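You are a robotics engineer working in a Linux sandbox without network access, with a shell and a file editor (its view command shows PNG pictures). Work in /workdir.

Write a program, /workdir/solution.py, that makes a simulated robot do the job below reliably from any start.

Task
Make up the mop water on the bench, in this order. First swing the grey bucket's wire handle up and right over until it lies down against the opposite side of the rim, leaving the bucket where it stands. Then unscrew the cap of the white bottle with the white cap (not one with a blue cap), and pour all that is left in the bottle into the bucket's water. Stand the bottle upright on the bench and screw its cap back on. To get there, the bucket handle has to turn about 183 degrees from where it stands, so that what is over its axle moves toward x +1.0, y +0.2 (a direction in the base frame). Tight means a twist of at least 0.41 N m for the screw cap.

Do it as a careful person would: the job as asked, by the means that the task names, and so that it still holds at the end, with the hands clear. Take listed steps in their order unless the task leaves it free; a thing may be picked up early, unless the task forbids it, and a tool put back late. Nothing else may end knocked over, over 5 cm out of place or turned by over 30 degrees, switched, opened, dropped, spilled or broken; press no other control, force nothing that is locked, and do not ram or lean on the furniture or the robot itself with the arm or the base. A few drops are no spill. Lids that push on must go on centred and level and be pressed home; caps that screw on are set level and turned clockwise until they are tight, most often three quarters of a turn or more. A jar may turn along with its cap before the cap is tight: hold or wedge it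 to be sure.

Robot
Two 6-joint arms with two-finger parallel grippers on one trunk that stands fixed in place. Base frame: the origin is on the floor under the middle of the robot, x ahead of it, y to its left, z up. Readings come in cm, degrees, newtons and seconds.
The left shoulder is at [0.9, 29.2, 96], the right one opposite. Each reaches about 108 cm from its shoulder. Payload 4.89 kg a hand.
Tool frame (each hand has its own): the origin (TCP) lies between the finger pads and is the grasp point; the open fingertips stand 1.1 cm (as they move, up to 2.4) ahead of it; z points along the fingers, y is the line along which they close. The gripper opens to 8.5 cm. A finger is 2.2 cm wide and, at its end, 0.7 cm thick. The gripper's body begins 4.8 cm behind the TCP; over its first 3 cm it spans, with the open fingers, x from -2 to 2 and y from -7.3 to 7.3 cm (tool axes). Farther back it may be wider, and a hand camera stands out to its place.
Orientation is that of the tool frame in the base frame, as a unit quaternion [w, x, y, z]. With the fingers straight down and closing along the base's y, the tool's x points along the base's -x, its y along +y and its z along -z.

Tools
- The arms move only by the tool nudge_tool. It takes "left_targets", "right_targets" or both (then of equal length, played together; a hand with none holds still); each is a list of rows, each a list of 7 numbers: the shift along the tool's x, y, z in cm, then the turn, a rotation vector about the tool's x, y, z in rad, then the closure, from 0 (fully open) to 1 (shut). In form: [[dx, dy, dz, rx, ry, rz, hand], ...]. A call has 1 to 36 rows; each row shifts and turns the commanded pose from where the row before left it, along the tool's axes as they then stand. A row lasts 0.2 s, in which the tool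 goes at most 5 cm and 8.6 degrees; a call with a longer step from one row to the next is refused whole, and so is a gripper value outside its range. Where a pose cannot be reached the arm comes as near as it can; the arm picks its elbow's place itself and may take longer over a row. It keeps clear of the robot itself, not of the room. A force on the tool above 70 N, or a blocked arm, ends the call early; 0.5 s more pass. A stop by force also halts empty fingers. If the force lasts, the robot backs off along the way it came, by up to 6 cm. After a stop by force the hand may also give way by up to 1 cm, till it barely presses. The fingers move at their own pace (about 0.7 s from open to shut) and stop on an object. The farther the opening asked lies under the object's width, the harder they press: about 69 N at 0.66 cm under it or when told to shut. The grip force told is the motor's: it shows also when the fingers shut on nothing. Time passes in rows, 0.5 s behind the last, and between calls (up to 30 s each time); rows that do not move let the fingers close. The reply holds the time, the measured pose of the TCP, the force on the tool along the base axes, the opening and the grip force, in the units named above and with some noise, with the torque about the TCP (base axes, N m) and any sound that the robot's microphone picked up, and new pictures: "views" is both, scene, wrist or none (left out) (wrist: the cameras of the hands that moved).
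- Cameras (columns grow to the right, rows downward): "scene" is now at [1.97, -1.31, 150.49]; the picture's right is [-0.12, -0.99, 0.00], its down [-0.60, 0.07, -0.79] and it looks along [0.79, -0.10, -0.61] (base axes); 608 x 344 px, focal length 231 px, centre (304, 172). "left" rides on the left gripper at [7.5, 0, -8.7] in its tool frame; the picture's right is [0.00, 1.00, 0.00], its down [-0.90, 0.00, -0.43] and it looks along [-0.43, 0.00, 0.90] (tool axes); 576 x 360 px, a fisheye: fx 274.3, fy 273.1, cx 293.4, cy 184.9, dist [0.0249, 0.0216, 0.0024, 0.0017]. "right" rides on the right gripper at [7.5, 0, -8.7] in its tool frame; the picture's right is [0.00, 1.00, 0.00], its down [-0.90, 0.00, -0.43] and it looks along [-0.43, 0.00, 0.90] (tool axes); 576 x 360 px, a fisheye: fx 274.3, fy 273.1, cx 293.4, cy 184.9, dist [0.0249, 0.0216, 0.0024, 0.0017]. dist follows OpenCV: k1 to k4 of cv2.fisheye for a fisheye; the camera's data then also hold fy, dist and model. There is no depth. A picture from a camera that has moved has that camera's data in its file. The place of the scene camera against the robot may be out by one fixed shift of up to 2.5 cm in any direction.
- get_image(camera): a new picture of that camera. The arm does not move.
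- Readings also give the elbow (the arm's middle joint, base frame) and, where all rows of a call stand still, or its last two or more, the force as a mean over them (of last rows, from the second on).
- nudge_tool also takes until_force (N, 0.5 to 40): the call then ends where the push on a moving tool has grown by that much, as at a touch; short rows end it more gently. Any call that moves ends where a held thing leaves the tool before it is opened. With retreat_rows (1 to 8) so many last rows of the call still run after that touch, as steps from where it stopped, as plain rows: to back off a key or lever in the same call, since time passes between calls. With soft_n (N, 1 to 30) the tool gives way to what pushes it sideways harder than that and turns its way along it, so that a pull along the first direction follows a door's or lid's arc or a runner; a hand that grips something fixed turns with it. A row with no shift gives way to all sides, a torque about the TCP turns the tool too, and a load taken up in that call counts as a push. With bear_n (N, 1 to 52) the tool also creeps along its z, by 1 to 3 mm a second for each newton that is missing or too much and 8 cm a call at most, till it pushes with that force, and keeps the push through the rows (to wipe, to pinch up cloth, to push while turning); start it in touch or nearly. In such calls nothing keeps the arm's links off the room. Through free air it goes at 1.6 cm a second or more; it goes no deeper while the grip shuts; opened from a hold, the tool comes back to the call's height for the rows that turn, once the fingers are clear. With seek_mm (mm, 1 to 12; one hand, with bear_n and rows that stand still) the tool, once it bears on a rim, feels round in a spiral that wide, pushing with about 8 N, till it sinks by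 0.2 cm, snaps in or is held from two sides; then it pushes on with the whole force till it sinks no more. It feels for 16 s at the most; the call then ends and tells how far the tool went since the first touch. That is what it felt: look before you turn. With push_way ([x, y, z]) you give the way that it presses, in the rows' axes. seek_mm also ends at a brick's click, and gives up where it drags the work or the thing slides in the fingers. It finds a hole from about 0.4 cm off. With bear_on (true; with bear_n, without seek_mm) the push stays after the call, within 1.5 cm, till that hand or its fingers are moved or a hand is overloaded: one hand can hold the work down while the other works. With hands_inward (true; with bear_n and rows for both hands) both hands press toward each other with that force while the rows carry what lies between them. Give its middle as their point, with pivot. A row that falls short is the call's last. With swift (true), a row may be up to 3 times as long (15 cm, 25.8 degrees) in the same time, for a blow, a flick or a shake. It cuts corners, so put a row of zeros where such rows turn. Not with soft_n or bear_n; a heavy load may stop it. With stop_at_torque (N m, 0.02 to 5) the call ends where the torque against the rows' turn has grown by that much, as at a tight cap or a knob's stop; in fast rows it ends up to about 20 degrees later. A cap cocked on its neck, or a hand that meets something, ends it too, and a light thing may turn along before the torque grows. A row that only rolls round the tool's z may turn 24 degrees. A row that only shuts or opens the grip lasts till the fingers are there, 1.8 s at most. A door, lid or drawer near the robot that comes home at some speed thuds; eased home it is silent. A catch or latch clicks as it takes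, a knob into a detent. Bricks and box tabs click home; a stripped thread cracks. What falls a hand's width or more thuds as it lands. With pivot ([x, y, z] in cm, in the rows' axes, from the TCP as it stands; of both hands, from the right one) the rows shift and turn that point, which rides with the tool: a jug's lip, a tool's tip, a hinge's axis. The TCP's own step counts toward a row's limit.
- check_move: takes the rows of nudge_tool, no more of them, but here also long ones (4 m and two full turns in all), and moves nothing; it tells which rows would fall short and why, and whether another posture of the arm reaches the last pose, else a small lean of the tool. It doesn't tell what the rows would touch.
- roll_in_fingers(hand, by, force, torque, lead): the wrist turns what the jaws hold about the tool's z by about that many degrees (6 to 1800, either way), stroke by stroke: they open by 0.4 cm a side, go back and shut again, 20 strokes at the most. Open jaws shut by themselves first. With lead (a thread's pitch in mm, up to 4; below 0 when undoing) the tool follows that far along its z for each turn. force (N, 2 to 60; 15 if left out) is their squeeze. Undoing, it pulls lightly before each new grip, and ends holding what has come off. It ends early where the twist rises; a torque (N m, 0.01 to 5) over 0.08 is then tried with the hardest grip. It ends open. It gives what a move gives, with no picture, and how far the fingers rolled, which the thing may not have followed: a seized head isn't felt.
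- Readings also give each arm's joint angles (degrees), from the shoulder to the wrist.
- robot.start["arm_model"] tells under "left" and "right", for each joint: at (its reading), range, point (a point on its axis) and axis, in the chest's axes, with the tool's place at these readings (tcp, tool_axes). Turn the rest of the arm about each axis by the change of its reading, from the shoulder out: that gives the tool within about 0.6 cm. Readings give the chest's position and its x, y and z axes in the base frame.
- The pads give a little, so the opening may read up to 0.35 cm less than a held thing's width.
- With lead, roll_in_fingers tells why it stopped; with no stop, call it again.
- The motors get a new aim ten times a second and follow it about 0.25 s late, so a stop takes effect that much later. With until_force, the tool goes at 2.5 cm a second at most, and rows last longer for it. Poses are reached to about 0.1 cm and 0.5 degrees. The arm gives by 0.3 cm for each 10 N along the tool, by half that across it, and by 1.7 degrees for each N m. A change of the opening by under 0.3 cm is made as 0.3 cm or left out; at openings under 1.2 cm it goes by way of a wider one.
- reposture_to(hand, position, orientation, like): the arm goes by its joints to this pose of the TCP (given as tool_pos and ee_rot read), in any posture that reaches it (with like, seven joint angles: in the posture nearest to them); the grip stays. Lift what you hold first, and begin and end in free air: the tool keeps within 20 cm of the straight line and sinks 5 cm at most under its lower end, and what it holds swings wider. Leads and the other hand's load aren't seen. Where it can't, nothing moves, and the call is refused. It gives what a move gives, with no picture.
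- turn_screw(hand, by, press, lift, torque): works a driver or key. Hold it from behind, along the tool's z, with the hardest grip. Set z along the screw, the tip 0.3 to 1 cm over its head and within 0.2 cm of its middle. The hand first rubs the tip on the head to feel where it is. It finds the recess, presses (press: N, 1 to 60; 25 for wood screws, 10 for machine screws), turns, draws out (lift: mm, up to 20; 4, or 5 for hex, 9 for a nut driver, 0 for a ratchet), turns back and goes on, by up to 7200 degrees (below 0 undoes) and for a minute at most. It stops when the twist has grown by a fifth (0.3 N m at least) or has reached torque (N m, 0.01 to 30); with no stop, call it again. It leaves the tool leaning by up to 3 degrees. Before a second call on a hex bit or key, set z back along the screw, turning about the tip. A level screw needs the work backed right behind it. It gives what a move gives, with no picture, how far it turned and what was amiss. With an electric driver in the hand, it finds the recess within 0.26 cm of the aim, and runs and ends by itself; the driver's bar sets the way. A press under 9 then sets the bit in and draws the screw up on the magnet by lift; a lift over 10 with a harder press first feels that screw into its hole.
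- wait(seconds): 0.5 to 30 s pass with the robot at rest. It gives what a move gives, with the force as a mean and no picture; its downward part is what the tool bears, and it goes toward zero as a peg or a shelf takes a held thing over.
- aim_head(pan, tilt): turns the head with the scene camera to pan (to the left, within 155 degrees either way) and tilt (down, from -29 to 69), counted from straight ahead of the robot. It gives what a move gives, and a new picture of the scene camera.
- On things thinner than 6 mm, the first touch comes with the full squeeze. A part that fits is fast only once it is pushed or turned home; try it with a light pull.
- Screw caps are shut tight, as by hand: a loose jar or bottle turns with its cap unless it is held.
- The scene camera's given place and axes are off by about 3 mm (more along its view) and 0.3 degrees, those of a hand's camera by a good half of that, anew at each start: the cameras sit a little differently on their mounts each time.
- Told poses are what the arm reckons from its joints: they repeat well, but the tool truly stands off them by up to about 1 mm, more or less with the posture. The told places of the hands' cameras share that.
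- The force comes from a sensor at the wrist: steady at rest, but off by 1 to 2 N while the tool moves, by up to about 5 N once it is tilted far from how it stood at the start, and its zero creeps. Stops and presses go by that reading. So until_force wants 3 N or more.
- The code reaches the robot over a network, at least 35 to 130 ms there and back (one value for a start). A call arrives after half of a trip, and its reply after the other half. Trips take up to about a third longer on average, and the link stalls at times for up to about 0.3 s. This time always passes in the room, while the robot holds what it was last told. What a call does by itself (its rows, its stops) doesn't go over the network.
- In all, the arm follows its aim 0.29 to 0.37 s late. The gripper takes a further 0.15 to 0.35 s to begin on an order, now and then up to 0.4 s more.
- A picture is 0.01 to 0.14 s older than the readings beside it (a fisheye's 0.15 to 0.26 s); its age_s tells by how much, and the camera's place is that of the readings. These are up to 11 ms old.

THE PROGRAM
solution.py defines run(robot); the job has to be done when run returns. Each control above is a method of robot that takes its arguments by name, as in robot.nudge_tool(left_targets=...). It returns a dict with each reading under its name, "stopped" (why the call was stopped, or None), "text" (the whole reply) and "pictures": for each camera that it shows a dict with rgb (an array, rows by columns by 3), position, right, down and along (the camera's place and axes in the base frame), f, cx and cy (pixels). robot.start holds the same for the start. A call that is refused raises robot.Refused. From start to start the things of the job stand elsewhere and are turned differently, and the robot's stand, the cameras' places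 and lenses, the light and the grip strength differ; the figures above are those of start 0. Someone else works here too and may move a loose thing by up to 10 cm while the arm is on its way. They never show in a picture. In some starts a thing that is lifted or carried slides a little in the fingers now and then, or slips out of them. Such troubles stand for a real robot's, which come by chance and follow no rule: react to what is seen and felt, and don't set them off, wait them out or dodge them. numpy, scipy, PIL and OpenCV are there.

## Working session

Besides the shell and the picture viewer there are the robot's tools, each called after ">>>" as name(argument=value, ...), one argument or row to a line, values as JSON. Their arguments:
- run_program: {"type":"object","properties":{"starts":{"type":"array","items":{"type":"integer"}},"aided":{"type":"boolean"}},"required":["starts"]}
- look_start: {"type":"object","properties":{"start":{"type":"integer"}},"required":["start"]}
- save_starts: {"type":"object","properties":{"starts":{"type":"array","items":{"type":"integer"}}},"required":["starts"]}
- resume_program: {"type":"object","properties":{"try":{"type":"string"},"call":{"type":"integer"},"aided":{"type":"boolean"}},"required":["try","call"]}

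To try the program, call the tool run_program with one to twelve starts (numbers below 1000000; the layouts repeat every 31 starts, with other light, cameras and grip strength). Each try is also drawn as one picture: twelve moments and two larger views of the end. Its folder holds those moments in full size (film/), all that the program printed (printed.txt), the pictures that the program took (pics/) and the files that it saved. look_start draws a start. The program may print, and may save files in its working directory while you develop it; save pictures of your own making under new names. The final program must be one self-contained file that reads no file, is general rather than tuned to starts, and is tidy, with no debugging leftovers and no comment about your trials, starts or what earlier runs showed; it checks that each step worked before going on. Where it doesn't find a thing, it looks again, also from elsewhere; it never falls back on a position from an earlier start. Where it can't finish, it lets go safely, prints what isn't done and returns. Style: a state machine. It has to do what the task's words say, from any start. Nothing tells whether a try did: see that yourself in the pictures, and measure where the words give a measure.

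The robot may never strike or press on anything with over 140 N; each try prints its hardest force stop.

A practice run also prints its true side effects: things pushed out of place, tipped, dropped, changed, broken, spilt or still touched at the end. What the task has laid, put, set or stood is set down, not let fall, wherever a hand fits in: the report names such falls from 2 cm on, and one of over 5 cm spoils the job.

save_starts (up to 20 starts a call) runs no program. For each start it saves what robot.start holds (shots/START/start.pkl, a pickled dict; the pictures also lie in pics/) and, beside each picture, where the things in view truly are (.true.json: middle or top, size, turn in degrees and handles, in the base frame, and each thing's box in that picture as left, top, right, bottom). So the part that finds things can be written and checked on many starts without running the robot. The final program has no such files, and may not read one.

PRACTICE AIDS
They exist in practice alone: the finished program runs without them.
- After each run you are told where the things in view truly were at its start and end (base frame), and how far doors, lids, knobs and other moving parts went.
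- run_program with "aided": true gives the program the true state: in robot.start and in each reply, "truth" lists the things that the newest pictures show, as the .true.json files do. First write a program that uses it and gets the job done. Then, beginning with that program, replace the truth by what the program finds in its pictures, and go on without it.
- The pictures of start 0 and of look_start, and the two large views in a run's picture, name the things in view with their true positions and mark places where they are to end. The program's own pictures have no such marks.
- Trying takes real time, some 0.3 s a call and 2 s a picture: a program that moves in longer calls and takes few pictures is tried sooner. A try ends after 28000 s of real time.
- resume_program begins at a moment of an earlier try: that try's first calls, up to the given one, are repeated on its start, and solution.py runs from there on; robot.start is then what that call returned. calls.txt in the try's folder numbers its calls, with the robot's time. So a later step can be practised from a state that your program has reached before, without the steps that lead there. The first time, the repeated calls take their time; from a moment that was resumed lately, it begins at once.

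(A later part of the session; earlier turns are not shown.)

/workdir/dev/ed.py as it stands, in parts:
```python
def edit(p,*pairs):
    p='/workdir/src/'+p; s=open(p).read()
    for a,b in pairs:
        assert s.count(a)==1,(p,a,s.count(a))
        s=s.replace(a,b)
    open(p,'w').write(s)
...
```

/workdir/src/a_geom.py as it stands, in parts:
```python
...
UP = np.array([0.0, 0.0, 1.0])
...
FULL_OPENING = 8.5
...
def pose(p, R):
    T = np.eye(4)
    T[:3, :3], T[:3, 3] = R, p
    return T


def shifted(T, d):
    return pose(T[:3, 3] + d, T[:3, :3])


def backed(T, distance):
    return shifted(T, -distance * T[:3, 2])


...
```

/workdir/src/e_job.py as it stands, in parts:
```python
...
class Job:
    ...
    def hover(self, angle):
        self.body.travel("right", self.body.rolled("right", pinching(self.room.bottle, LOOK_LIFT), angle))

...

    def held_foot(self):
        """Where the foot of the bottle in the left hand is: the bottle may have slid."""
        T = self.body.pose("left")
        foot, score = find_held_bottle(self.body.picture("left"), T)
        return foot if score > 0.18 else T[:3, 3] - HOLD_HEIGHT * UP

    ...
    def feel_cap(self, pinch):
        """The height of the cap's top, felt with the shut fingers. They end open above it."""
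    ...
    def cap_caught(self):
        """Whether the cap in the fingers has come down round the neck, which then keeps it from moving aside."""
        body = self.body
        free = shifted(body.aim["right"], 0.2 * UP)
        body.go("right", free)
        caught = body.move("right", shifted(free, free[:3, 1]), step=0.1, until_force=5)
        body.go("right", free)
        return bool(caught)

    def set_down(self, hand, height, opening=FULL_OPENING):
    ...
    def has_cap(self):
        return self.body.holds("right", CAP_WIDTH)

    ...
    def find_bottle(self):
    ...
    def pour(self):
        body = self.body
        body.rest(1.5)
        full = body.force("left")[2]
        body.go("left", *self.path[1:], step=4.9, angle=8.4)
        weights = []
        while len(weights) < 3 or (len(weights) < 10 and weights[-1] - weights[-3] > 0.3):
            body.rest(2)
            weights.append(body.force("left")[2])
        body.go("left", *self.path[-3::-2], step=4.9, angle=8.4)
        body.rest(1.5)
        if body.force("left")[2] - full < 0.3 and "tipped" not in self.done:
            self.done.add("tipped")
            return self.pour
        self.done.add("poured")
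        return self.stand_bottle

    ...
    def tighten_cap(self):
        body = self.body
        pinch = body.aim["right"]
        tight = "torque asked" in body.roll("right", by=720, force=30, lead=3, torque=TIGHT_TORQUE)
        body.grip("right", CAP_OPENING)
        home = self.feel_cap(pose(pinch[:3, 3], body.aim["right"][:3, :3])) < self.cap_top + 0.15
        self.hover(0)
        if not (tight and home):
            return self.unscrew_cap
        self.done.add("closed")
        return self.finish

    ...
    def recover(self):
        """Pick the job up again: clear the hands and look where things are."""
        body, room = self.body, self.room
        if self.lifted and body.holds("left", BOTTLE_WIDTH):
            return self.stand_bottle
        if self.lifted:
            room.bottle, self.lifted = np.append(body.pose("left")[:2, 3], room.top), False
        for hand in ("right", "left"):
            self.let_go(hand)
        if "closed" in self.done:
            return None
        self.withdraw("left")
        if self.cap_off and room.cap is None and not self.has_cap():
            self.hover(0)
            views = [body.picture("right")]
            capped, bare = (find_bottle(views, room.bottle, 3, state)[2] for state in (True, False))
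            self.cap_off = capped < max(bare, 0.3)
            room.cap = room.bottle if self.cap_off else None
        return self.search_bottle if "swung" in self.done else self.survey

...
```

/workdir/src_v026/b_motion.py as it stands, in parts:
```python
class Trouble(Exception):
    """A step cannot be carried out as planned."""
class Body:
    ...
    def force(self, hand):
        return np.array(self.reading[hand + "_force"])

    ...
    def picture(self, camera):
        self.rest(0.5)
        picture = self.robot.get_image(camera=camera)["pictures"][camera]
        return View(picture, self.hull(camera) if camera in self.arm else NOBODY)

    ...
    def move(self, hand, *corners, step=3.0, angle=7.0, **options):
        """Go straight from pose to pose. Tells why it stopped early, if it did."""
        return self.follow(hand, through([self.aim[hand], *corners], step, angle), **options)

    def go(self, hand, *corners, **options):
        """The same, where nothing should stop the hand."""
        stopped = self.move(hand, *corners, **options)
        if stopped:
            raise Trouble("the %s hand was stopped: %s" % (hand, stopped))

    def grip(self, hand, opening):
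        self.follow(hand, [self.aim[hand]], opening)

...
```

```bash
cd /workdir && cat src/c_view.py src/c_work.py
```

```text
class View:
    """A picture with its camera: brightness and edges at the places of points in the room."""

    def __init__(self, picture, hidden):
        self.eye = np.array(picture["position"], float)
        self.axes = np.array([picture["right"], picture["down"], picture["along"]], float).T
        self.focal = np.array([picture["f"], picture.get("fy", picture["f"])], float)
        self.centre = np.array([picture["cx"], picture["cy"]], float)
        self.dist = picture.get("dist")
        colour = cv2.GaussianBlur(np.log(np.asarray(picture["rgb"], np.float32) + 25), (0, 0), 0.8)
        self.white = colour.min(2)
        self.usual = np.percentile(self.white, 65)
        self.free = np.ones_like(self.white)
        for *centre, radius in hidden:
            sight = centre - self.eye
            if sight @ self.axes[:, 2] > radius:
                size = self.focal[0] * np.arcsin(radius / np.linalg.norm(sight))
                cv2.circle(self.free, self.project(np.array(centre)).astype(int).tolist(), int(size), 0, -1)
        gx, gy = (cv2.Sobel(colour, cv2.CV_32F, *order, scale=1 / 8) for order in ((1, 0), (0, 1)))
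        self.tensor = np.stack([(gx * gx - gy * gy).mean(2), 2 * (gx * gy).mean(2), (gx * gx + gy * gy).mean(2)], -1)
        self.fields = {}

    def project(self, points):
        d = (points - self.eye) @ self.axes
        if self.dist is None:
            return self.centre + self.focal * d[..., :2] / np.maximum(d[..., 2:], 1e-3)
        r = np.hypot(d[..., 0], d[..., 1]) + 1e-9
        angle = np.minimum(np.arctan2(r, d[..., 2]), 1.5)
        scale = angle * np.polyval([*self.dist[::-1], 1], angle * angle) / r
        return self.centre + self.focal * d[..., :2] * scale[..., None]

    @staticmethod
    def _read(image, pixels):
        flat = np.resize(pixels.astype(np.float32), (pixels.size // 2048 + 1, 1024, 2))
        values = cv2.remap(image, flat, None, cv2.INTER_LINEAR)
        return values.reshape(-1, *image.shape[2:])[:pixels.size // 2].reshape(pixels.shape[:-1] + image.shape[2:])

    def seen(self, points):
        """1 for the points that lie in the picture and not behind the robot."""
        return self._read(self.free, self.project(points))

    def whiteness(self, points):
        """The logarithm of the weakest colour at points."""
        return self._read(self.white, self.project(points))

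    def edges(self, a, b, blur):
        """How well the picture's edges, spread by blur pixels, run along the strokes from a to b: -1 to 1."""
        if blur not in self.fields:
            strength = np.sqrt(self.tensor[..., 2:]) + 1e-6
            field = self.tensor[..., :2] / strength / (strength + 0.025) * self.free[..., None]
            self.fields[blur] = cv2.GaussianBlur(field, (0, 0), blur)
        a, b = self.project(a), self.project(b)
        x, y = np.moveaxis(b - a, -1, 0)
        field = self._read(self.fields[blur], (a + b) / 2)
        return (field[..., 0] * (y * y - x * x) - field[..., 1] * 2 * x * y) / (x * x + y * y + 1e-9)


def grid(centre, steps, counts):
    """Points round a centre, so many steps to either side along each axis."""
    lines = [c + step * np.arange(-count, count + 1) for c, step, count in zip(centre, steps, counts)]
    return np.stack(np.meshgrid(*lines, indexing="ij"), -1).reshape(-1, len(lines))


def peaks(places, scores, count, apart):
    """The best places that lie well apart."""
    found = []
    for _ in range(count):
        found.append(places[scores.argmax()])
        scores = np.where(np.linalg.norm(places - found[-1], axis=1) < apart, -9.0, scores)
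    return found


def ring(radius, height, squareness=2.0, yaw=0.0, count=40):
    """A closed level curve round the origin: a circle or a rounded square."""
    angles = np.linspace(0, 360, count + 1)
    bulge = (np.abs(heading(angles)) ** squareness).sum(1, keepdims=True) ** (-1 / squareness)
    return radius * bulge * heading(angles + yaw) + height * UP


def outline(view, place, rings, count=48):
    """The closed curve that the camera sees round a convex thing at a place, in steps of equal length in the picture."""
    corners = np.concatenate(rings)
    pixels = view.project(place + corners)
    hull = cv2.convexHull(pixels.astype(np.float32), returnPoints=False)[:, 0]
    hull = np.append(hull, hull[0])
    run = np.append(0, np.cumsum(np.linalg.norm(np.diff(pixels[hull], axis=0), axis=1)))
    return np.column_stack([np.interp(np.linspace(0, run[-1], count + 1), run, corners[hull, k]) for k in range(3)])


def support(views, shape, places, blur):
    """How well the edges in the views match a thing at each of the places. shape(view, place) gives its curves."""
    middle, at = places.mean(0), places[:, None]
    return np.mean([view.edges(at + curve[:-1], at + curve[1:], blur).mean(-1)
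                    for view in views for curve in shape(view, middle)], 0)


def settle(views, shape, place, step, rise=0):
    """The place nearby where a thing matches best, and how well. It keeps its height unless rise is 1."""
    for size, blur in ((step, 1.8), (step / 2.5, 1.0), (step / 6, 0.7)):
        places = grid(place, [size] * 3, [3, 3, 3 * rise])
        scores = support(views, shape, places, blur)
        place = places[scores.argmax()]
    return place, scores.max()


def rim_shape(view, place):
    return [ring(RIM_RADIUS + 0.1, BUCKET_HEIGHT - 0.5, count=72)]


def bucket_shape(view, place):
    top, under, widest, foot = (ring(*edge, count=72) for edge in BUCKET_EDGES)
    return [top, under, outline(view, place, [top, widest, foot], 96)]


def find_bucket(views, near):
    """The middle of the bucket's foot in a wide space round a place, and how well it matches."""
    places = grid(near, [1.5, 1.5, 2.0], [16, 26, 6])
    guesses = peaks(places, support(views, rim_shape, places, 3.0), 4, 5)
    return max((settle(views, bucket_shape, guess, 0.7, rise=1) for guess in guesses), key=lambda found: found[1])


def find_edge(views, bucket):
    """The x of the bench's front edge: where the light top begins in front of the bucket."""
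    xs = bucket[0] - np.arange(5, 36, 0.25)
    places = np.stack(np.broadcast_arrays(xs[:, None], bucket[1] + np.arange(-60, 50, 2.0), bucket[2]), -1)
    steps = [np.where(view.seen(places) > 0.9, view.whiteness(places + 0.7 * AHEAD) - view.whiteness(places - 0.7 * AHEAD), 0)
             for view in views]
    return xs[np.clip(steps, -0.2, 0.4).mean((0, 2)).argmax()] - 1.0


def behind_rim(view, bucket, points):
    """Which points the bucket hides from the camera, or shows so near its lip and spout that these could pass for them."""
    along = points[..., None, :] + np.arange(0.5, 20, 0.7)[:, None] * unit(view.eye - points)[..., None, :] - bucket
    under = BUCKET_HEIGHT - along[..., 2]
    return ((np.hypot(along[..., 0], along[..., 1]) < RIM_RADIUS + np.where(under < 0.8, 1.3, 0.1)) & (under > -0.3)).any(-1)


def grip_support(views, bucket, sides):
    """How plainly the handle's white grip shows, lying on each of the sides, in the view that shows it best."""
    out = heading(sides)[:, None]
    axis, scores = np.cross(UP, out), []
    middle = bucket + HANDLE_RADIUS * out + (BUCKET_HEIGHT - AXLE_UNDER_RIM + HANDLE_RADIUS * np.radians(HANDLE_REST)) * UP
    beyond = np.array([0.58, 0.66, 0.74])
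    core = middle + np.concatenate([-beyond, np.linspace(-0.47, 0.47, 14), beyond])[:, None] * GRIP_LENGTH * axis
    for view in views:
        across = GRIP_RADIUS * unit(np.cross(axis, view.eye - core))
        shown = view.seen(core) * ~behind_rim(view, bucket, core)
        for line in (core + slack * across for slack in np.linspace(-0.7, 0.7, 9)):
            white = np.min([view.whiteness(line + s * across) for s in (-0.5, 0, 0.5)], 0)
            flanks = [np.clip(white - view.whiteness(line + s * across), -0.3, 0.3) for s in (-1.5, 1.5)]
            borders = [view.edges(at - 0.2 * axis, at + 0.2 * axis, 1.0) for at in (line - across, line + across)]
            rod = shown * ((np.minimum(*flanks) + np.mean(flanks, 0)) / 0.6 + np.minimum(*borders))
            runs_on = np.maximum(rod[:, :3].mean(1), rod[:, -3:].mean(1))
            scores.append(rod[:, 3:-3].mean(1) - np.maximum(runs_on - 0.2, 0))
    return np.max(scores, 0)


def wire_support(views, bucket, bearings):
    """The evidence for the handle's wire at bearings all round the bucket: against it below 0, and 0 where no view shows."""
    core = bucket + HANDLE_RADIUS * heading(bearings) + (BUCKET_HEIGHT - AXLE_UNDER_RIM - 0.3) * UP
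    run, total, count = heading(bearings + 90), 0, 0
    for view in views:
        across, scores = unit(np.cross(run, view.eye - core)), []
        for line in (core + slack * across for slack in np.linspace(-0.75, 0.75, 11)):
            flanks = [view.whiteness(line) - view.whiteness(line + s * across) for s in (-0.65, 0.65)]
            borders = [view.edges(at - 0.2 * run, at + 0.2 * run, 1.0) for at in (line - 0.3 * across, line + 0.3 * across)]
            scores.append(uniform_filter1d(np.clip(4 * np.minimum(*flanks), -0.4, 1) + np.minimum(*borders), 5, mode="wrap"))
        shown = view.seen(core) * ~behind_rim(view, bucket, core)
        total, count = total + shown * (np.clip(np.max(scores, 0), 0, 1.2) - 0.55), count + shown
    return total / np.maximum(count, 1)


def find_handle(views, bucket):
    """The side on which the handle lies, how many degrees that may be off, and how well it matches."""
    sides = np.arange(0, 360, 1.5)
    spanned = np.abs(wrap(sides - sides[:, None])) < 89
    scores = spanned @ wire_support(views, bucket, sides) / 120 + 0.2 * np.maximum(grip_support(views, bucket, sides), 0.3)
    side = sides[scores.argmax()]
    return side, np.abs(wrap(sides[scores > scores.max() - 0.03] - side)).max(), scores.max()


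def bottle_shape(yaw, capped):
    body = [ring(half, height, SQUARENESS, yaw) for half, height in BOTTLE_PROFILE]
    top = ring(CAP_RADIUS - 0.02, CAP_TOP - 0.15) if capped else ring(NECK_WIDTH / 2, MOUTH_HEIGHT, SQUARENESS, yaw)
    return lambda view, place: [outline(view, place, body, 72), top]


def cap_contrast(views, tops):
    """How much whiter than its surroundings a disc of the cap's size is at each of the places."""
    at, scores = tops[:, None], []
    for view in views:
        inside = np.sort(view.whiteness(at + ring(0.6 * CAP_RADIUS, 0, count=8)))[:, 2]
        outside = np.sort(view.whiteness(at + ring(1.35 * CAP_RADIUS, 0, count=16)))[:, -5]
        scores.append(np.clip(inside - outside, -0.1, 0.2) / 0.2 * view.seen(tops))
    return np.mean(scores, 0)


def find_bottle(views, near, reach, capped=True):
    """The middle of the standing bottle's foot within reach of a place, the bearing of a face, and how well it matches."""
    step = np.clip(min(np.linalg.norm(view.eye - near) for view in views) / 120, 0.25, 0.5)
    places = grid(near, [step] * 3, [int(reach / step)] * 2 + [0])
    if capped:
        scores = cap_contrast(views, places + CAP_TOP * UP) + support(views, lambda *_: [ring(CAP_RADIUS, CAP_TOP, count=16)], places, 1.0)
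    else:
        scores = support(views, lambda *_: [ring(BOTTLE_WIDTH / 2 + 0.2, 17.4)], places, 3.0)
    found = []
    for place in peaks(places, scores, 4, 1.5):
        yaws = np.arange(0, 90, 15)
        for spread in (9, 4):
            fits = [(*settle(views, bottle_shape(yaw, capped), place, step / 2), yaw) for yaw in yaws]
            place, score, yaw = max(fits, key=lambda fit: fit[1])
            yaws = yaw + np.array([-1, -0.5, 0, 0.5, 1]) * spread
        white = cap_contrast(views, place[None] + CAP_TOP * UP)[0] if capped else 0.5
        found.append((place, yaw, score + 0.2 * (white - 0.5)))
    return max(found, key=lambda fit: fit[2])


def posed_bottle_shape(T):
    """The outlines of the open bottle's body and neck, with its foot and axes at T."""
    parts = [[ring(half, height, SQUARENESS) @ T[:3, :3].T + T[:3, 3] for half, height in profile]
             for profile in (BOTTLE_PROFILE, NECK_PROFILE)]
    return lambda view, place: [outline(view, place, part, count) for part, count in zip(parts, (96, 32))]


def lying(middle, yaw):
    """The foot and axes of the bottle that lies on a face over a place, with its mouth toward the bearing yaw."""
    return pose(middle + BOTTLE_WIDTH / 2 * UP - MOUTH_HEIGHT / 2 * heading(yaw), axes(heading(yaw), -UP))


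def find_fallen_bottle(views, near, reach):
    """The place under the middle of the lying bottle, the bearing of its mouth, and how well it matches."""
    shape = lambda yaw: posed_bottle_shape(lying(np.zeros(3), yaw))

    def darkness(places, yaw):
        T = lying(np.zeros(3), yaw)
        ends = np.array([(-3.2, 1.5, 1.2), (-3.2, -1.5, 1.2), (-3, 1.5, 17.5), (-3, -1.5, 17.5), (-1, 0, 20)]) @ T[:3, :3].T + T[:3, 3]
        return np.mean([np.clip(view.usual - 0.1 - view.whiteness(places[..., None, :] + ends), 0, 0.3).mean(-1) for view in views], 0)

    guesses, found = [], []
    for tile, yaw in product(grid(near, [13.5] * 3, [round(reach / 13.5)] * 2 + [0]), range(0, 360, 8)):
        places = grid(tile, [0.9] * 3, [7, 7, 0])
        scores = support(views, shape(yaw), places, 3.0) - 0.5 * darkness(places, yaw)
        guesses.append((scores.max(), places[scores.argmax()], yaw))
    for _, place, yaw in sorted(guesses, key=lambda guess: -guess[0])[:8]:
        for spread in (3, 1):
            fits = [(*settle(views, shape(angle), place, 0.3), angle) for angle in (yaw - spread, yaw, yaw + spread)]
            place, score, yaw = max(fits, key=lambda fit: fit[1])
        found.append((place, yaw, score - darkness(place, yaw)))
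    return max(found, key=lambda fit: fit[2])


def find_held_bottle(view, T):
    """The middle of the foot of the open bottle that is upright in the hand at T, and how well it matches."""
    shape = posed_bottle_shape(pose(np.zeros(3), turn(UP, bearing(T[:3, 2]))))
    layers = [T[:3, 3] + grid([-height, 0, 0], [0.2, 0.2, 0.3], [2, 1, 7]) @ T[:3, :3].T for height in range(10, 20)]
    scores = np.concatenate([support([view], shape, places, 3.0) for places in layers])
    return settle([view], shape, np.concatenate(layers)[scores.argmax()], 0.15, rise=1)


def find_cap(views, near, reach):
    """The place of the loose cap on the bench within reach of a place, and how well it matches."""
    top, low = ring(CAP_RADIUS - 0.02, CAP_HEIGHT - 0.15, count=24), ring(CAP_RADIUS, 0, count=24)
    shape = lambda view, place: [top, outline(view, place, [top, low], 24)]
    places = grid(near, [0.3] * 3, [int(reach / 0.3)] * 2 + [0])
    scores = cap_contrast(views, places + CAP_HEIGHT * UP) + support(views, lambda *_: [top], places, 1.0)
    found = [settle(views, shape, place, 0.15) for place in peaks(places, scores, 6, 1.5)]
    return max(((place, score + 0.3 * cap_contrast(views, place[None] + CAP_HEIGHT * UP)[0]) for place, score in found),
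               key=lambda fit: fit[1])


def clutter(views, spots):
    """How far from bare the bench looks round each of the spots: 0 to 1."""
    patches = spots[:, None] + np.concatenate([ring(radius, 0, count=24) for radius in (1, 3, 5, 7)])
    return np.min([np.where(view.seen(patches).min(1) > 0.5, np.ptp(view.whiteness(patches), axis=1), 1) for view in views], 0)
```

```bash
cd /workdir && cat src/d_plans.py; cat dev/a2.py; cat dev/e12.py; cat dev/e13.py; cat dev/build.sh; cat dev/resume.py; cat dev/key.py
```

```text
HOLD_HEIGHT = 13.0
CLASP_HEIGHT = 17.3
RAISE_HEIGHT = 15.3
PINCH_DEPTH = 1.5
CAP_OPENING = 6.0
ON_BENCH = CAP_HEIGHT - CAP_TOP
CARRY_LIFT = 1.0
POUR_LIFT = 4.0
LOOK_LIFT = 10.0
CLASP_APPROACH = 14.0
POUR_TILT = 166.0
BOTTLE_SPHERES = [(4.2, 4.2), (7.5, 4.2), (11.0, 4.2), (15.0, 4.2), (19.5, 2.3)]


def looking(eye, target, flip):
    """The tool's pose that puts its camera at eye, with the target in the part of the picture that is free of fingers."""
    R = axes(np.subtract(target, eye), -flip * UP) @ turn([0, 1, 0], 14)
    return pose(eye - R @ CAMERA_PLACE, R)


def watching(hand, flip):
    """Where a hand waits, out of the other's way, with the bench in its camera."""
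    side = 1 if hand == "left" else -1
    return looking(np.array([32.0, 64 * side, 140]), [62, 8 * side, 100], flip)


def waiting_hull(body, hand):
    arm, flip = body.arm[hand], body.flip(hand)
    return arm.hull(arm.inverse(watching(hand, flip), flip), FULL_OPENING)


def fork_path(room, lean, skew, roll, overlap=1.2):
    """Poses and openings that slip one finger under the handle's grip with its tip overlap beyond the middle,
    lift the grip on it, cage it over the top and let it down on the other finger."""
    out = heading(room.handle_side)
    axis, s = np.cross(UP, out), np.radians(skew)
    way = lambda angle: np.cos(np.radians(angle)) * out + np.sin(np.radians(angle)) * UP
    angles = np.append([HANDLE_REST] * 2, np.linspace(HANDLE_REST, 184 - HANDLE_REST, 49))
    openings = np.interp(angles, [40, 72, 125, 155], [FULL_OPENING, 2.4, 2.4, FULL_OPENING])
    lifts = (openings / 2 - GRIP_RADIUS) * np.interp(angles, [72, 120], [1, -1])
    lifts[:2] -= [1.2, 0.6]
    path = []
    for angle, opening, lift in zip(angles, openings, lifts):
        slope = np.interp(angle, [0, 180], [lean, 180 - lean])
        z, y = -np.cos(s) * way(slope) - np.sin(s) * axis, roll * way(slope + 90)
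        depth = (overlap - HALF_FINGER * abs(np.sin(s))) / np.cos(s) - fingertip(opening)
        p = room.axle + HANDLE_RADIUS * way(angle) + 2 * np.sign(skew) * axis + depth * z + lift * roll * y
        path.append(pose(p, np.column_stack([np.cross(y, z), y, z])))
    return np.array(path), openings


def plan_swing(body, room):
    """The hand and the lean, skew and roll of its fingers that leave the most room for the swing."""
    best, choice = 0.0, None
    for hand, lean, skew, roll in product(body.arm, (45, 37, 52), (0, -15, 15, -30, 30, -45, 45, -55, 55), (1, -1)):
        path, openings = fork_path(room, lean, skew, roll)
        path = np.array([backed(path[0], 9), path[0], *path[6::4], backed(path[-1], 7)])
        margin = body.margin(hand, path, opening=FULL_OPENING, fingers=False, others=waiting_hull(body, body.OTHER[hand]))
        score = min(margin, 1.0) + 0.1 * min(margin, 4.0) - 0.004 * abs(skew) - 0.01 * abs(lean - 45)
        if score > best:
            best, choice = score, (hand, lean, skew, roll)
    if choice is None:
        raise Trouble("no hand can swing the handle")
    return choice


def holding(foot, direction):
    """The left hand's pose, level, round the standing bottle."""
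    return pose(foot + HOLD_HEIGHT * UP, axes(heading(direction), UP))


def clasping(foot, direction, pitch):
    """The right hand's pose round the top of the standing bottle's body: from above, leaning by pitch."""
    z = np.sin(np.radians(pitch)) * heading(direction) - np.cos(np.radians(pitch)) * UP
    return pose(foot + CLASP_HEIGHT * UP, axes(z, -heading(direction)))


def pinching(foot, lift=0.0):
    """The right hand's pose, from straight above, with its fingertips round the standing bottle's cap or over it."""
    return pose(foot + (CAP_TOP - CAP_HEIGHT / 2 + PINCH_DEPTH + lift) * UP, axes(-UP, -AHEAD))


def bottle_load(T, foot):
    """Spheres round the bottle that stands at foot, in the axes of a tool at T."""
    spheres = np.array([(*(foot + height * UP), radius) for height, radius in BOTTLE_SPHERES])
    return placed(np.linalg.inv(T), spheres)


def pour_path(room, direction, sense):
    """Poses that tip the bottle over to one side with its mouth above the middle of the bucket."""
    tilts = np.linspace(0, POUR_TILT, 57)
    heights = np.interp(tilts, [0, 30, 90, 135, POUR_TILT], [18.0, 17.0, 11.0, 12.5, 13.5])
    forward = heading(direction)
    path = []
    for tilt, height in zip(tilts, heights):
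        R = axes(forward, UP) @ turn([0, 0, 1], sense * tilt)
        mouth = (MOUTH_HEIGHT - HOLD_HEIGHT) * R[:, 0] + sense * R[:, 1] + forward
        path.append(pose(room.bucket + (BUCKET_HEIGHT + height) * UP - mouth * [1, 1, 0], R))


def plan_pour(body, room, foot, direction, others):
    """Corners of a way out from under the right hand and up to the bucket, and the pouring path; None if there is none."""
    stand = holding(foot, direction)
    options = dict(flip=-1, opening=BOTTLE_WIDTH, load=bottle_load(stand, foot), bottle=False, others=others)
    best, choice, lifted = 0.0, None, shifted(stand, POUR_LIFT * UP)
    for toward, sense in product((-30, -15, -45, 0), (1, -1)):
        path = pour_path(room, toward, sense)
        pouring = min(2.5, body.margin("left", path[::4], **options))
        for back, aside in product((13, 17), (0, -20, 20, -40)):
            out = shifted(lifted, -back * heading(direction + aside))
            over_bench = 0.15 * np.clip(out[0, 3] - room.edge, 0, 5)
            if pouring > 0.5 and pouring + over_bench > best:
                way = [lifted, out, shifted(out, (path[0, 2, 3] - out[2, 3]) * UP), path[0]]
                margin = min(pouring, body.margin("left", through(way, 3, 6), **options))
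                if margin > 0.5 and margin + over_bench > best:
                    best, choice = margin + over_bench, (way, path)
    return choice


def station(body, foot, directions):
    """How easily the right hand works the cap of a bottle at foot while the left holds it from each of the directions,
    and the hull of the right arm as it waits above."""
    left, right = body.arm["left"], body.arm["right"]
    low, high = right.inverse(np.array([pinching(foot, lift) for lift in (0, LOOK_LIFT)]), 1)
    low[5] = high[5] = 0
    turning = np.array([(*low[:5], roll) for roll in range(-180, 180, 30)])
    above = min(right.ease(np.array([low, high])) / 3, body.gap("right", turning, opening=5.0, bottle=False, others=NOBODY))
    paths = np.array([[backed(T, 11), backed(T, 5), T] for T in (holding(foot, d) for d in directions)])
    margins = body.margin("left", paths, flip=-1, opening=FULL_OPENING, bottle=False, others=right.hull(low, 5.0)[:29])
    return np.minimum(margins, above), right.hull(high, CAP_WIDTH)


def plan_hold(body, room):
    """The direction, square to two faces, from which the left hand can hold the bottle where it stands; else None."""
    directions = [d for d in wrap(room.bottle_yaw + np.arange(0, 360, 90)) if -95 < d < 25]
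    if directions and room.bottle[0] > room.edge + 6 and np.linalg.norm(room.bottle - room.bucket) > RIM_RADIUS + 7:
        margins, waiting = station(body, room.bottle, directions)
        for margin, direction in sorted(zip(margins, directions), reverse=True):
            if margin > 1.2 and plan_pour(body, room, room.bottle, direction, waiting):
                return direction
    return None


def bench_spots(room, asides):
    """Places near the bench's front edge, so far to the right of the bucket, and clear of a loose cap."""
    spots = np.array([(room.edge + depth, room.bucket[1] - aside, room.top) for depth in (8, 11, 14, 17) for aside in asides])
    return spots if room.cap is None else spots[np.linalg.norm(spots - room.cap, axis=1) > 13]


def stations(body, room):
    """Places and directions at which both hands reach the bottle, the best first, each with the waiting right arm's hull."""
    directions, options = np.arange(-53, 4, 4), []
    for spot in bench_spots(room, range(24, 46, 2)):
        margins, waiting = station(body, spot, directions)
        merits = np.minimum(margins, 4) + 0.1 * (spot[0] - room.edge) - 0.03 * np.linalg.norm(spot - room.bottle)
        options += [(merit, spot, d, waiting) for merit, margin, d in zip(merits, margins, directions) if margin > 1.2]
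    return [option[1:] for option in sorted(options, key=lambda option: -option[0])[:60]]


def plan_shift(body, room):
    """Corners of the right hand's way as it carries the bottle to where the left hand can hold it, and from which direction."""
    for spot, direction, waiting in stations(body, room):
        way = plan_carry(body, room, spot, wrap(direction - room.bottle_yaw, 90))
        if way and plan_pour(body, room, spot, direction, waiting):
            return way, direction
    raise Trouble("there is no place where both hands reach the bottle")


def plan_carry(body, room, spot, twist):
    """Corners from the least leaning grip on two faces of the bottle to the spot, with the bottle turned by twist."""
    faces = sorted(wrap(room.bottle_yaw + np.arange(0, 360, 90)), key=lambda face: abs(face + twist / 2))
    for pitch, face, bow in product((0, 15, 30, 45), faces[:3], (0, 6)):
        start, end = clasping(room.bottle, face, pitch), clasping(spot, face + twist, pitch)
        middle = clasping((room.bottle + spot) / 2 - [0, bow, 0], face + twist / 2, pitch)
        way = [start, *(shifted(T, CARRY_LIFT * UP) for T in (start, middle, end)), end]
        if can_carry(body, way, bottle_load(start, room.bottle)):
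            return way
    return None


def can_carry(body, way, load):
    """Whether the right hand gets to both ends of a way, and along it with a load."""
    ends = np.array([[backed(T, back) for back in (CLASP_APPROACH, 7, 0)] for T in (way[0], way[-1])])
    return (body.margin("right", ends, opening=FULL_OPENING, bottle=False).min() > 1.5 and
            body.margin("right", through(way[1:-1], 3, 6), opening=BOTTLE_WIDTH, bottle=False, load=load) > 0.7)


def plan_raise(body, room):
    """Corners of the right hand's way as it takes the fallen bottle by two faces, lifts it, turns it upright and stands it.
    Where that is out of reach, the way only lays it down nearer."""
    places = stations(body, room)[::3]
    upright = [pose(spot, turn(UP, direction + quarter)) for spot, direction, _ in places for quarter in (0, 90, -90)]
    nearer = [lying(spot, yaw) for spot, *_ in places for yaw in (-90, -135)]
    for ends, height, pitches in ((upright, RAISE_HEIGHT, (50, 65, 80, 90, 100)), (nearer, 9.0, (90, 115, 65))):
        for pitch, roll, end in product(pitches, (0, 180), ends):
            grip = pose([-1.0, 0, height], clasping(np.zeros(3), 0, pitch)[:3, :3] @ turn([0, 0, 1], roll))
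            start, high = lying(room.bottle, room.bottle_yaw) @ grip, shifted(end @ grip, POUR_LIFT * UP)
            way = [start, shifted(start, (high[2, 3] - start[2, 3]) * UP), high, end @ grip]
            if can_carry(body, way, bottle_load(grip, np.zeros(3))):
                return way
    raise Trouble("the right hand finds no way to take up the fallen bottle")


def plan_reach(body, place):
    """The angle of the last joint that leaves the right hand most room as it comes down to a cap on the bench; else None."""
    angles = np.arange(-150, 151, 30)
    paths = np.array([[body.rolled("right", pinching(place, ON_BENCH + lift), angle) for lift in (18, 12, 6, 2)] for angle in angles])
    margins = np.minimum(body.margin("right", paths, opening=CAP_OPENING, fingers=False), 3) - np.abs(angles) / 300
    return angles[margins.argmax()] if margins.max() > 0.3 else None


def plan_parking(body, room, views):
    """A bare place for the cap, well away from the bottle, and the angle of the last joint there."""
    spots = bench_spots(room, range(22, 77, 3))
    merits = np.minimum(np.linalg.norm(spots - room.bottle, axis=1), 22) - 30 * clutter(views, spots)
    merits -= 0.3 * np.abs(room.bucket[1] - spots[:, 1] - 60)
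    for spot in spots[np.argsort(-merits)]:
        angle = plan_reach(body, spot)
        if angle is not None:
            return spot, angle
    raise Trouble("there is no place to put the cap down")
_run=run
def _wrap(name):
    f=getattr(Job,name)
    def g(self,*a,**k):
        print('=====',name); _TAG[0]=name
        return f(self,*a,**k)
    g.__name__=name; setattr(Job,name,g)
for _n in [n for n in vars(Job) if n in 'survey find_handle swing_handle find_bottle search_bottle shift_bottle hold_bottle unscrew_cap lift_bottle pour stand_bottle seat_cap tighten_cap finish recover give_up park_cap fetch_cap turn_cap_over raise_bottle'.split()]: _wrap(_n)
def _say(name):
    f=globals()[name]
    def g(*a,**k):
        r=f(*a,**k)
        if name=='grip_support': print('  >',name,np.round(r.max(),2),a[2][r.argmax()])
        else: print('  >',name,r)
        return r
    globals()[name]=g
for _n in ('find_bucket','find_edge','find_bottle','find_held_bottle','find_fallen_bottle','find_cap','plan_parking','find_handle','plan_swing','plan_hold'): _say(_n)
_settle=settle
def settle(views,shape,*a,**k):
    r=_settle(views,shape,*a,**k)
    if shape is bucket_shape and a[1]<0.5: print('  > settle',len(views),r)
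    return r
_feel=Job.feel_cap
def _feel2(self,p):
    r=_feel(self,p); print('  > felt',r); return r
Job.feel_cap=_feel2
_rec=Job.recover
def _rec2(self):
    for c in ('scene','left','right'): self.body.robot.get_image(camera=c)
    return _rec(self)
_rec2.__name__='recover'; Job.recover=_rec2
_pour=Job.lift_bottle
def _pour2(self):
    _TAG[0]='prelift'; self.body.robot.get_image(camera='scene'); return _pour(self)
_pour2.__name__='lift_bottle'; Job.lift_bottle=_pour2
def run(robot):
    _run(Spy(robot)); print(' '*3000)

_cc=Job.cap_caught
def _cc2(self):
    r=_cc(self); print('  > caught',r); return r
Job.cap_caught=_cc2
def run(robot):
    """Go on from a snapshot, after letting go of the bottle or cap on purpose if asked."""
    r=Spy(robot); S=SNAP; init=Job.__init__
    def init2(j,robot):
        init(j,robot); restore(j); b=j.body; b.opening['left']=S.get('w',5.9); j.survey=getattr(j,S['state'])
        if 'h' in S:
            T=shifted(j.way[S.get('at',1)],S['h']*UP); T=pose(T[:3,3],T[:3,:3]@turn([0,1,0],S.get('ty',0))@turn([0,0,1],S.get('tz',0)))
            b.move('left',j.way[2],shifted(j.way[1],S['h']*UP),T,step=2.5,angle=5); b.grip('left',8.5); b.rest(1); j.survey=j.recover
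        if 'capdrop' in S:
            P=j.aim_at_neck(); d=S['capdrop']
            b.go('right',shifted(P,[d[0],d[1],10]),shifted(P,d),step=1.5); b.grip('right',6); b.go('right',shifted(P,[d[0],d[1],10]),shifted(P,10*UP),step=2)
        if 'inject' in S: exec(S['inject'])
    Job.__init__=init2
    _run(r); print(' '*3000)
def run(robot):
    r=Spy(robot,verbose=False); j=Job(r); restore(j); b=j.body; b.opening['left']=0
    def see(m=''):
        for c in ('right','scene','left'):
            r.truth.pop('screw cap',None); r.get_image(camera=c)
            if 'screw cap' in r.truth: break
        t=r.truth.get('screw cap'); n=r.truth.get('neutral cleaner bottle'); T=b.pose('right')
        print(m,'tcp',T[:3,3],'w',b.width('right'),'cap',t and (t['centre'],t['tilt'],np.round((np.array(t['centre'])-T[:3,3])@T[:3,:3],2)),'bottle',n and (n['centre'],n['tilt']))
    def probes():
        free=shifted(b.aim['right'],0.2*UP); b.go('right',free); o=[]
        for d in (free[:3,0],-free[:3,0],free[:3,1],-free[:3,1]):
            s=b.move('right',shifted(free,0.9*d),step=0.1,until_force=5); o.append((round(float((b.pose('right')[:3,3]-free[:3,3])@d),2),bool(s))); b.go('right',free)
        print('  probes',o)
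    see('start'); pinch=j.aim_at_neck(); print(pinch[:3,3]); b.go('right',shifted(pinch,3*UP),step=1.5)
    for width in (0,4,8):
        b.move('right',shifted(pinch,-1.2*UP),step=0.25,until_force=5); see('touch')
        if width: print(b.follow('right',[b.aim['right']]*10,bear_n=10,seek_mm=width)); see('sought')
        probes(); see('probed')
    print(' '*3000)
#!/bin/bash
cd /workdir; cat src/a_geom.py src/b_motion.py $(ls src/c_*.py src/d_*.py src/e_*.py 2>/dev/null) dev/harness.py "$@" > solution.py; python3 -m py_compile solution.py
"""usage: resume.py RUN STATE extra.py [K=V ...]  -> builds solution.py with SNAP; prints the call to resume at"""
import sys,re,subprocess,numpy as np
from numpy import array
run,state,extra=sys.argv[1:4]
t=open(f'/workdir/runs/{run}/printed.txt').read().split('===== '+state)[0]
last=lambda name,text=t: eval(re.findall(r'> %s (.*)'%name,text)[-1].replace('np.float64','').replace('np.int64',''))
call=int(re.findall(r'#(\d+) ',t)[-1])
S=dict(bucket=last('find_bucket')[0].tolist(),edge=float(last('find_edge')),side=float(last('find_handle')[0]),state=state)
if '> felt' in t:
    S['cap_top']=float(re.findall(r'> felt (\S+)',t)[0])
    b=last('find_bottle',t.split('===== lift_bottle')[0]); S['bottle']=b[0].tolist(); S['yaw']=float(b[1])
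    h=t.split('===== hold_bottle')[-1].split('=====')[0]
    S['q']=eval(re.findall(r' Lx.*q=(\[[^]]*\])',h)[-1]); S['p']=eval(re.findall(r' Lx\d+ p=(\[[^]]*\])',h)[-1])
for kv in sys.argv[4:]: k,v=kv.split('='); S[k]=eval(v)
open('/workdir/dev/snap.py','w').write('SNAP=%r\n'%S+'''
def restore(job):
    S=SNAP; r=job.room; b=job.body
    r.bucket=np.array(S['bucket']); r.edge=S['edge']; r.handle_side=job.goal_side=S['side']; r.top=r.bucket[2]; job.done.add('swung')
    job.cap_top=S['cap_top']; r.top=job.cap_top-CAP_TOP; r.bottle=np.array([*S['bottle'][:2],r.top]); r.bottle_yaw=S['yaw']
    job.direction=float(bearing(b.arm['left'].forward(np.array(S['q'])[Arm.JOINTS])[:3,2])); job.stand=holding(np.array([*S['p'][:2],r.top]),job.direction)
    job.cap_off=True; b.opening['left']=b.opening['right']=0.0
    if S['state'] in('stand_bottle','seat_cap','pour'):
        job.way,job.path=plan_pour(b,r,job.stand[:3,3]-HOLD_HEIGHT*UP,job.direction,b.hull('right')); job.lifted=S['state']!='seat_cap'
    if S['state'] in('stand_bottle','seat_cap'): job.done.add('poured')
''')
subprocess.run(['/workdir/dev/build.sh','dev/a2.py','dev/snap.py',extra]); print('call',call)
import sys,re,glob
for d in sorted(glob.glob('/workdir/runs/'+sys.argv[1])):
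    L=[l.rstrip() for l in open(d+'/printed.txt') if l.strip()]
    st=[l[6:] for l in L if l.startswith('=====')]
    from collections import Counter
    c=Counter(st); rep={k:v for k,v in c.items() if v>(2 if k in('survey','find_handle') else 1) or k in('recover','search_bottle','give_up')}
    felt=[round(float(l.split()[-1]),2) for l in L if '> felt' in l]
    rolled=[m for l in L for m in re.findall(r'fingers rolled: (\S+)',l)]
    msgs=[l[:110] for l in L if not l.startswith((' ','='))]
    tag='';w=[];stops=[];seek=0
    for l in L:
        if l.startswith('====='): tag=l[6:]
        if tag=='pour' and ' wait ' in l: w.append(float(re.search(r'F=\[[^,]*,[^,]*,([^\]]*)\]',l).group(1)))
        if 'heard' in l: stops.append(tag[:6]+':'+l.split('heard:')[1][:12])
        if 'STOP' in l and (tag=='swing_handle' or 'as much as was asked' not in l) and 'roll_' not in l: stops.append(tag[:6]+':'+l.split('STOP: stopped')[-1][:11]+l.split('):')[-1][:25])
        if 'seek_mm' in l: seek+=1
    held=[round(float(re.search(r'\(\[([^\]]*)\]',l).group(1).split(',')[2]),1) for l in L if 'held_bottle' in l]
    print(d.split('/')[-1],'shift' if 'shift_bottle' in st else '',rep or '','felt',felt,'roll',rolled,'dw',round(w[-1]-w[0],1) if w else None,'held',held,'seek',seek,stops or '',msgs if msgs!=['The mop water is made up.'] else 'OK')
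```

```bash
cd /workdir/dev && cat ed.py && python3 - <<'EOF'
from ed import *
f='/workdir/src/e_job.py'
edit(f,('''        """Whether the cap in the fingers has come down round the neck, which then keeps it from moving aside."""
        body = self.body
        free = shifted(body.aim["right"], 0.2 * UP)
        body.go("right", free)
        caught = body.move("right", shifted(free, free[:3, 1]), step=0.1, until_force=5)
        body.go("right", free)
        return bool(caught)
''','''        """Whether the cap in the fingers has come down round the neck, which then keeps it from moving to any side."""
        body = self.body
        free = shifted(body.aim["right"], 0.2 * UP)
        body.go("right", free)
        for axis, sense in product((0, 1), (1, -1)):
            stopped = body.move("right", shifted(free, 0.7 * sense * free[:3, axis]), step=0.1, until_force=5)
            body.go("right", free)
            if not stopped:
                return False
        return True
'''),
('''    def held_foot(self):''','''    def check_cap(self):
        """See from above whether the standing bottle has its cap on. If not, the cap is taken to lie near it."""
        room = self.room
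        self.hover(0)
        views = [self.body.picture("right")]
        capped, bare = (find_bottle(views, room.bottle, 3, state)[2] for state in (True, False))
        if max(capped, bare) > 0.3:
            self.cap_off = bare > capped
        room.cap = room.bottle if self.cap_off else None

    def held_foot(self):'''),
('''        home = self.feel_cap(pose(pinch[:3, 3], body.aim["right"][:3, :3])) < self.cap_top + 0.15
        self.hover(0)
        if not (tight and home):
''','''        home = abs(self.feel_cap(pose(pinch[:3, 3], body.aim["right"][:3, :3])) - self.cap_top) < 0.15
        self.check_cap()
        if self.cap_off:
            raise Trouble("the cap is not on the neck")
        if not (tight and home):
'''),
('''        if self.cap_off and room.cap is None and not self.has_cap():
            self.hover(0)
            views = [body.picture("right")]
            capped, bare = (find_bottle(views, room.bottle, 3, state)[2] for state in (True, False))
            self.cap_off = capped < max(bare, 0.3)
            room.cap = room.bottle if self.cap_off else None
''','''        if self.cap_top is not None and room.cap is None and not self.has_cap():
            self.check_cap()
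'''),
('''        if body.force("left")[2] - full < 0.3 and "tipped" not in self.done:
            self.done.add("tipped")
            return self.pour
''','''        if body.force("left")[2] - full < 0.3:
            if "tipped" not in self.done:
                self.done.add("tipped")
                return self.pour
            print("The bottle was tipped twice, but is not felt to be lighter.")
'''))
EOF
cd /workdir; python3 dev/resume.py 026_start230 seat_cap dev/e12.py; grep -n "felt" runs/02[56]*/printed.txt | awk '{print $1,$NF}' | paste - - | awk '{printf "%s %.2f\n",$1,$4-$2}' | head -40
```

```text
def edit(p,*pairs):
    p='/workdir/src/'+p; s=open(p).read()
    for a,b in pairs:
        assert s.count(a)==1,(p,a,s.count(a))
        s=s.replace(a,b)
    open(p,'w').write(s)
def swap(p,start,end,new):
    """replace the text from start up to (not including) end"""
    p='/workdir/src/'+p; s=open(p).read(); assert s.count(start)==1,(start,s.count(start))
    i=s.index(start); j=s.index(end,i+1) if end else len(s)
    open(p,'w').write(s[:i]+new+s[j:])
call 101
runs/025_start202/printed.txt:89: 0.00
runs/025_start217/printed.txt:88: -0.01
runs/025_start218/printed.txt:84: 0.04
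runs/025_start219/printed.txt:84: 0.01
runs/025_start220/printed.txt:80: 0.00
runs/025_start221/printed.txt:84: 0.02
runs/025_start222/printed.txt:85: 0.00
runs/025_start223/printed.txt:84: 0.01
runs/025_start224/printed.txt:68: 0.00
runs/025_start225/printed.txt:80: -0.01
runs/025_start226/printed.txt:84: 0.04
runs/025_start227/printed.txt:84: 0.02
runs/026_start228/printed.txt:69: 0.02
runs/026_start229/printed.txt:137: 0.02
runs/026_start230/printed.txt:142: -1.77
runs/026_start231/printed.txt:68: -0.03
runs/026_start232/printed.txt:89: -0.02
runs/026_start239/printed.txt:81: 0.04
runs/026_start240/printed.txt:84: 0.03
runs/026_start241/printed.txt:84: 0.03
runs/026_start242/printed.txt:85: 0.00
runs/026_start243/printed.txt:84: 0.00
runs/026_start245/printed.txt:85: 0.02
runs/026_start247/printed.txt:69: -0.01Traceback (most recent call last):
  File "<stdin>", line 3, in <module>
  File "/workdir/dev/ed.py", line 2, in edit
    p='/workdir/src/'+p; s=open(p).read()
                           ~~~~^^^
FileNotFoundError: [Errno 2] No such file or directory: '/workdir/src//workdir/src/e_job.py'
```

```bash
cd /workdir/dev && python3 - <<'EOF'
from ed import *
f='e_job.py'
edit(f,('''        """Whether the cap in the fingers has come down round the neck, which then keeps it from moving aside."""
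        body = self.body
        free = shifted(body.aim["right"], 0.2 * UP)
        body.go("right", free)
        caught = body.move("right", shifted(free, free[:3, 1]), step=0.1, until_force=5)
        body.go("right", free)
        return bool(caught)
''','''        """Whether the cap in the fingers has come down round the neck, which then keeps it from moving to any side."""
        body = self.body
        free = shifted(body.aim["right"], 0.2 * UP)
        body.go("right", free)
        for axis, sense in product((0, 1), (1, -1)):
            stopped = body.move("right", shifted(free, 0.7 * sense * free[:3, axis]), step=0.1, until_force=5)
            body.go("right", free)
            if not stopped:
                return False
        return True
'''),
('''    def held_foot(self):''','''    def check_cap(self):
        """See from above whether the standing bottle has its cap on. If not, the cap is taken to lie near it."""
        room = self.room
        self.hover(0)
        views = [self.body.picture("right")]
        capped, bare = (find_bottle(views, room.bottle, 3, state)[2] for state in (True, False))
        if max(capped, bare) > 0.3:
            self.cap_off = bare > capped
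        room.cap = room.bottle if self.cap_off else None

    def held_foot(self):'''),
('''        home = self.feel_cap(pose(pinch[:3, 3], body.aim["right"][:3, :3])) < self.cap_top + 0.15
        self.hover(0)
        if not (tight and home):
            return self.unscrew_cap
        self.done.add("closed")
        return self.finish
''','''        top = self.feel_cap(pose(pinch[:3, 3], body.aim["right"][:3, :3]))
        if tight and abs(top - self.cap_top) < 0.13:
            self.done.add("closed")
            return self.finish
        self.check_cap()
        if self.cap_off:
            raise Trouble("the cap is not on the neck")
        return self.unscrew_cap
'''),
('''        body = self.body
        body.grip("left", FULL_OPENING)
        body.go("left", backed(body.aim["left"], 11), step=1.2)
''','''        body = self.body
        self.hover(0)
        body.grip("left", FULL_OPENING)
        body.go("left", backed(body.aim["left"], 11), step=1.2)
'''),
('''        if self.cap_off and room.cap is None and not self.has_cap():
            self.hover(0)
            views = [body.picture("right")]
            capped, bare = (find_bottle(views, room.bottle, 3, state)[2] for state in (True, False))
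            self.cap_off = capped < max(bare, 0.3)
            room.cap = room.bottle if self.cap_off else None
''','''        if self.cap_top is not None and room.cap is None and not self.has_cap():
            self.check_cap()
'''),
('''        if body.force("left")[2] - full < 0.3 and "tipped" not in self.done:
            self.done.add("tipped")
            return self.pour
''','''        if body.force("left")[2] - full < 0.3:
            if "tipped" not in self.done:
                self.done.add("tipped")
                return self.pour
            print("The bottle was tipped twice, but is not felt to be lighter.")
'''))
EOF
cd /workdir; python3 dev/resume.py 026_start230 seat_cap dev/e12.py; sed -n '/===== stand_bottle/,/===== seat_cap/p' runs/026_start230/printed.txt | cut -c1-170 | tail -12;  grep -n "" runs/026_start230/calls.txt | sed -n '100,112p' | cut -c1-150
```

```text
call 101
===== stand_bottle
   #93 get_i {'camera': 'left'} t=None
  > find_held_bottle (array([ 54.7 ,  24.5 , 117.74]), np.float64(0.2920884722574952))
   #94 nudge  t=261.7 Lx25 p=[46.73,-10.9,106.24] F=[-5.4,2.9,0.6] T=[0.02,0.34,-0.16] w=6.63 g=54.5 q=[52,17,0,104,31,-120,0]
   #95 nudge {'until_force': 8} t=270.4 Lx20 p=[59.58,-22.04,103.21] F=[-5.4,3.2,0.9] T=[0.01,0.35,-0.21] w=6.66 g=57.5 q=[49,38,0,76,24,-118,0]
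   #97 get_i {'camera': 'left'} t=None
  > find_held_bottle (array([ 58.22, -21.37,  86.42]), np.float64(0.27069434403496095))
   #98 nudge {'until_force': 5} t=272.9 Lx7 p=[59.56,-22.04,103.2] F=[-5.4,3.5,2.0] T=[-0.02,0.31,-0.25] w=6.66 g=57.6 q=[49,38,0,76,24,-118,0] STOP: stopped in row 3 (le
   #99 nudge  t=274.4 Lx1 p=[59.56,-22.04,103.2] F=[-5.3,3.4,1.1] T=[0.01,0.34,-0.24] w=8.53 g=0.1 q=[49,38,0,76,24,-118,0]
   #100 nudge  t=276.2 Lx5 p=[58.2,-21.41,98.98] F=[-5.0,3.3,1.1] T=[0.03,0.33,-0.21] w=8.53 g=0.1 q=[49,39,0,81,30,-118,0]
   #101 nudge  t=278.4 Lx1 p=[58.19,-21.41,98.97] F=[-5.1,3.3,1.3] T=[0.02,0.36,-0.22] w=6.63 g=59.9 q=[49,39,0,81,30,-118,0]
===== seat_cap
100:100 276.2 s nudge_tool
101:101 278.4 s nudge_tool
102:102 280.4 s nudge_tool
103:103 281.4 s wait
104:104 281.5 s get_image
105:105 284.7 s nudge_tool
106:106 285.8 s wait
107:107 285.8 s get_image
108:108 287.8 s nudge_tool
109:109 289.8 s nudge_tool
110:110 292.9 s nudge_tool
111:111 294.2 s nudge_tool
112:112 295.2 s nudge_tool
```

>>> resume_program(
  try="026_start230",
  call=108,
)

```text
start 230: the program ran to its end; ended at 389 s after 36 calls; force stops 0; side effects: none; picture: runs/036_start230/film.png
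truly, at the start (base frame, cm): bucket handle middle [43.5, 18.9, 109.8], turned to 93.0 degrees (shut 93.0, open -93.0); neutral cleaner bottle middle [60.6, -28.2, 96.6], turned 143.0 degrees; bucket middle [56.3, 22.3, 99.2], turned -75.0 degrees; pad bench top top [87.3, 10.0, 86.0], turned -90.0 degrees; screw cap middle [60.6, -28.2, 106.6], turned 143.0 degrees
truly, at the end (base frame, cm): neutral cleaner bottle middle [59.0, -21.7, 96.6], turned 168.0 degrees; bucket middle [56.3, 22.3, 99.2], turned -75.0 degrees; pad bench top top [87.3, 10.0, 86.0], turned -90.0 degrees
truly, parts that move: bucket handle turns from 93 (shut) to -93 (open) degrees: 93 at the start, -93 to 93 on the way, -93 at the end; glove drawer slides from 0 (shut) to 400 (open) mm: 0 at the start, 0 to 0 on the way, 0 at the end; brush drawer slides from 0 (shut) to 400 (open) mm: 0 at the start, 0 to 0 on the way, 0 at the end
```

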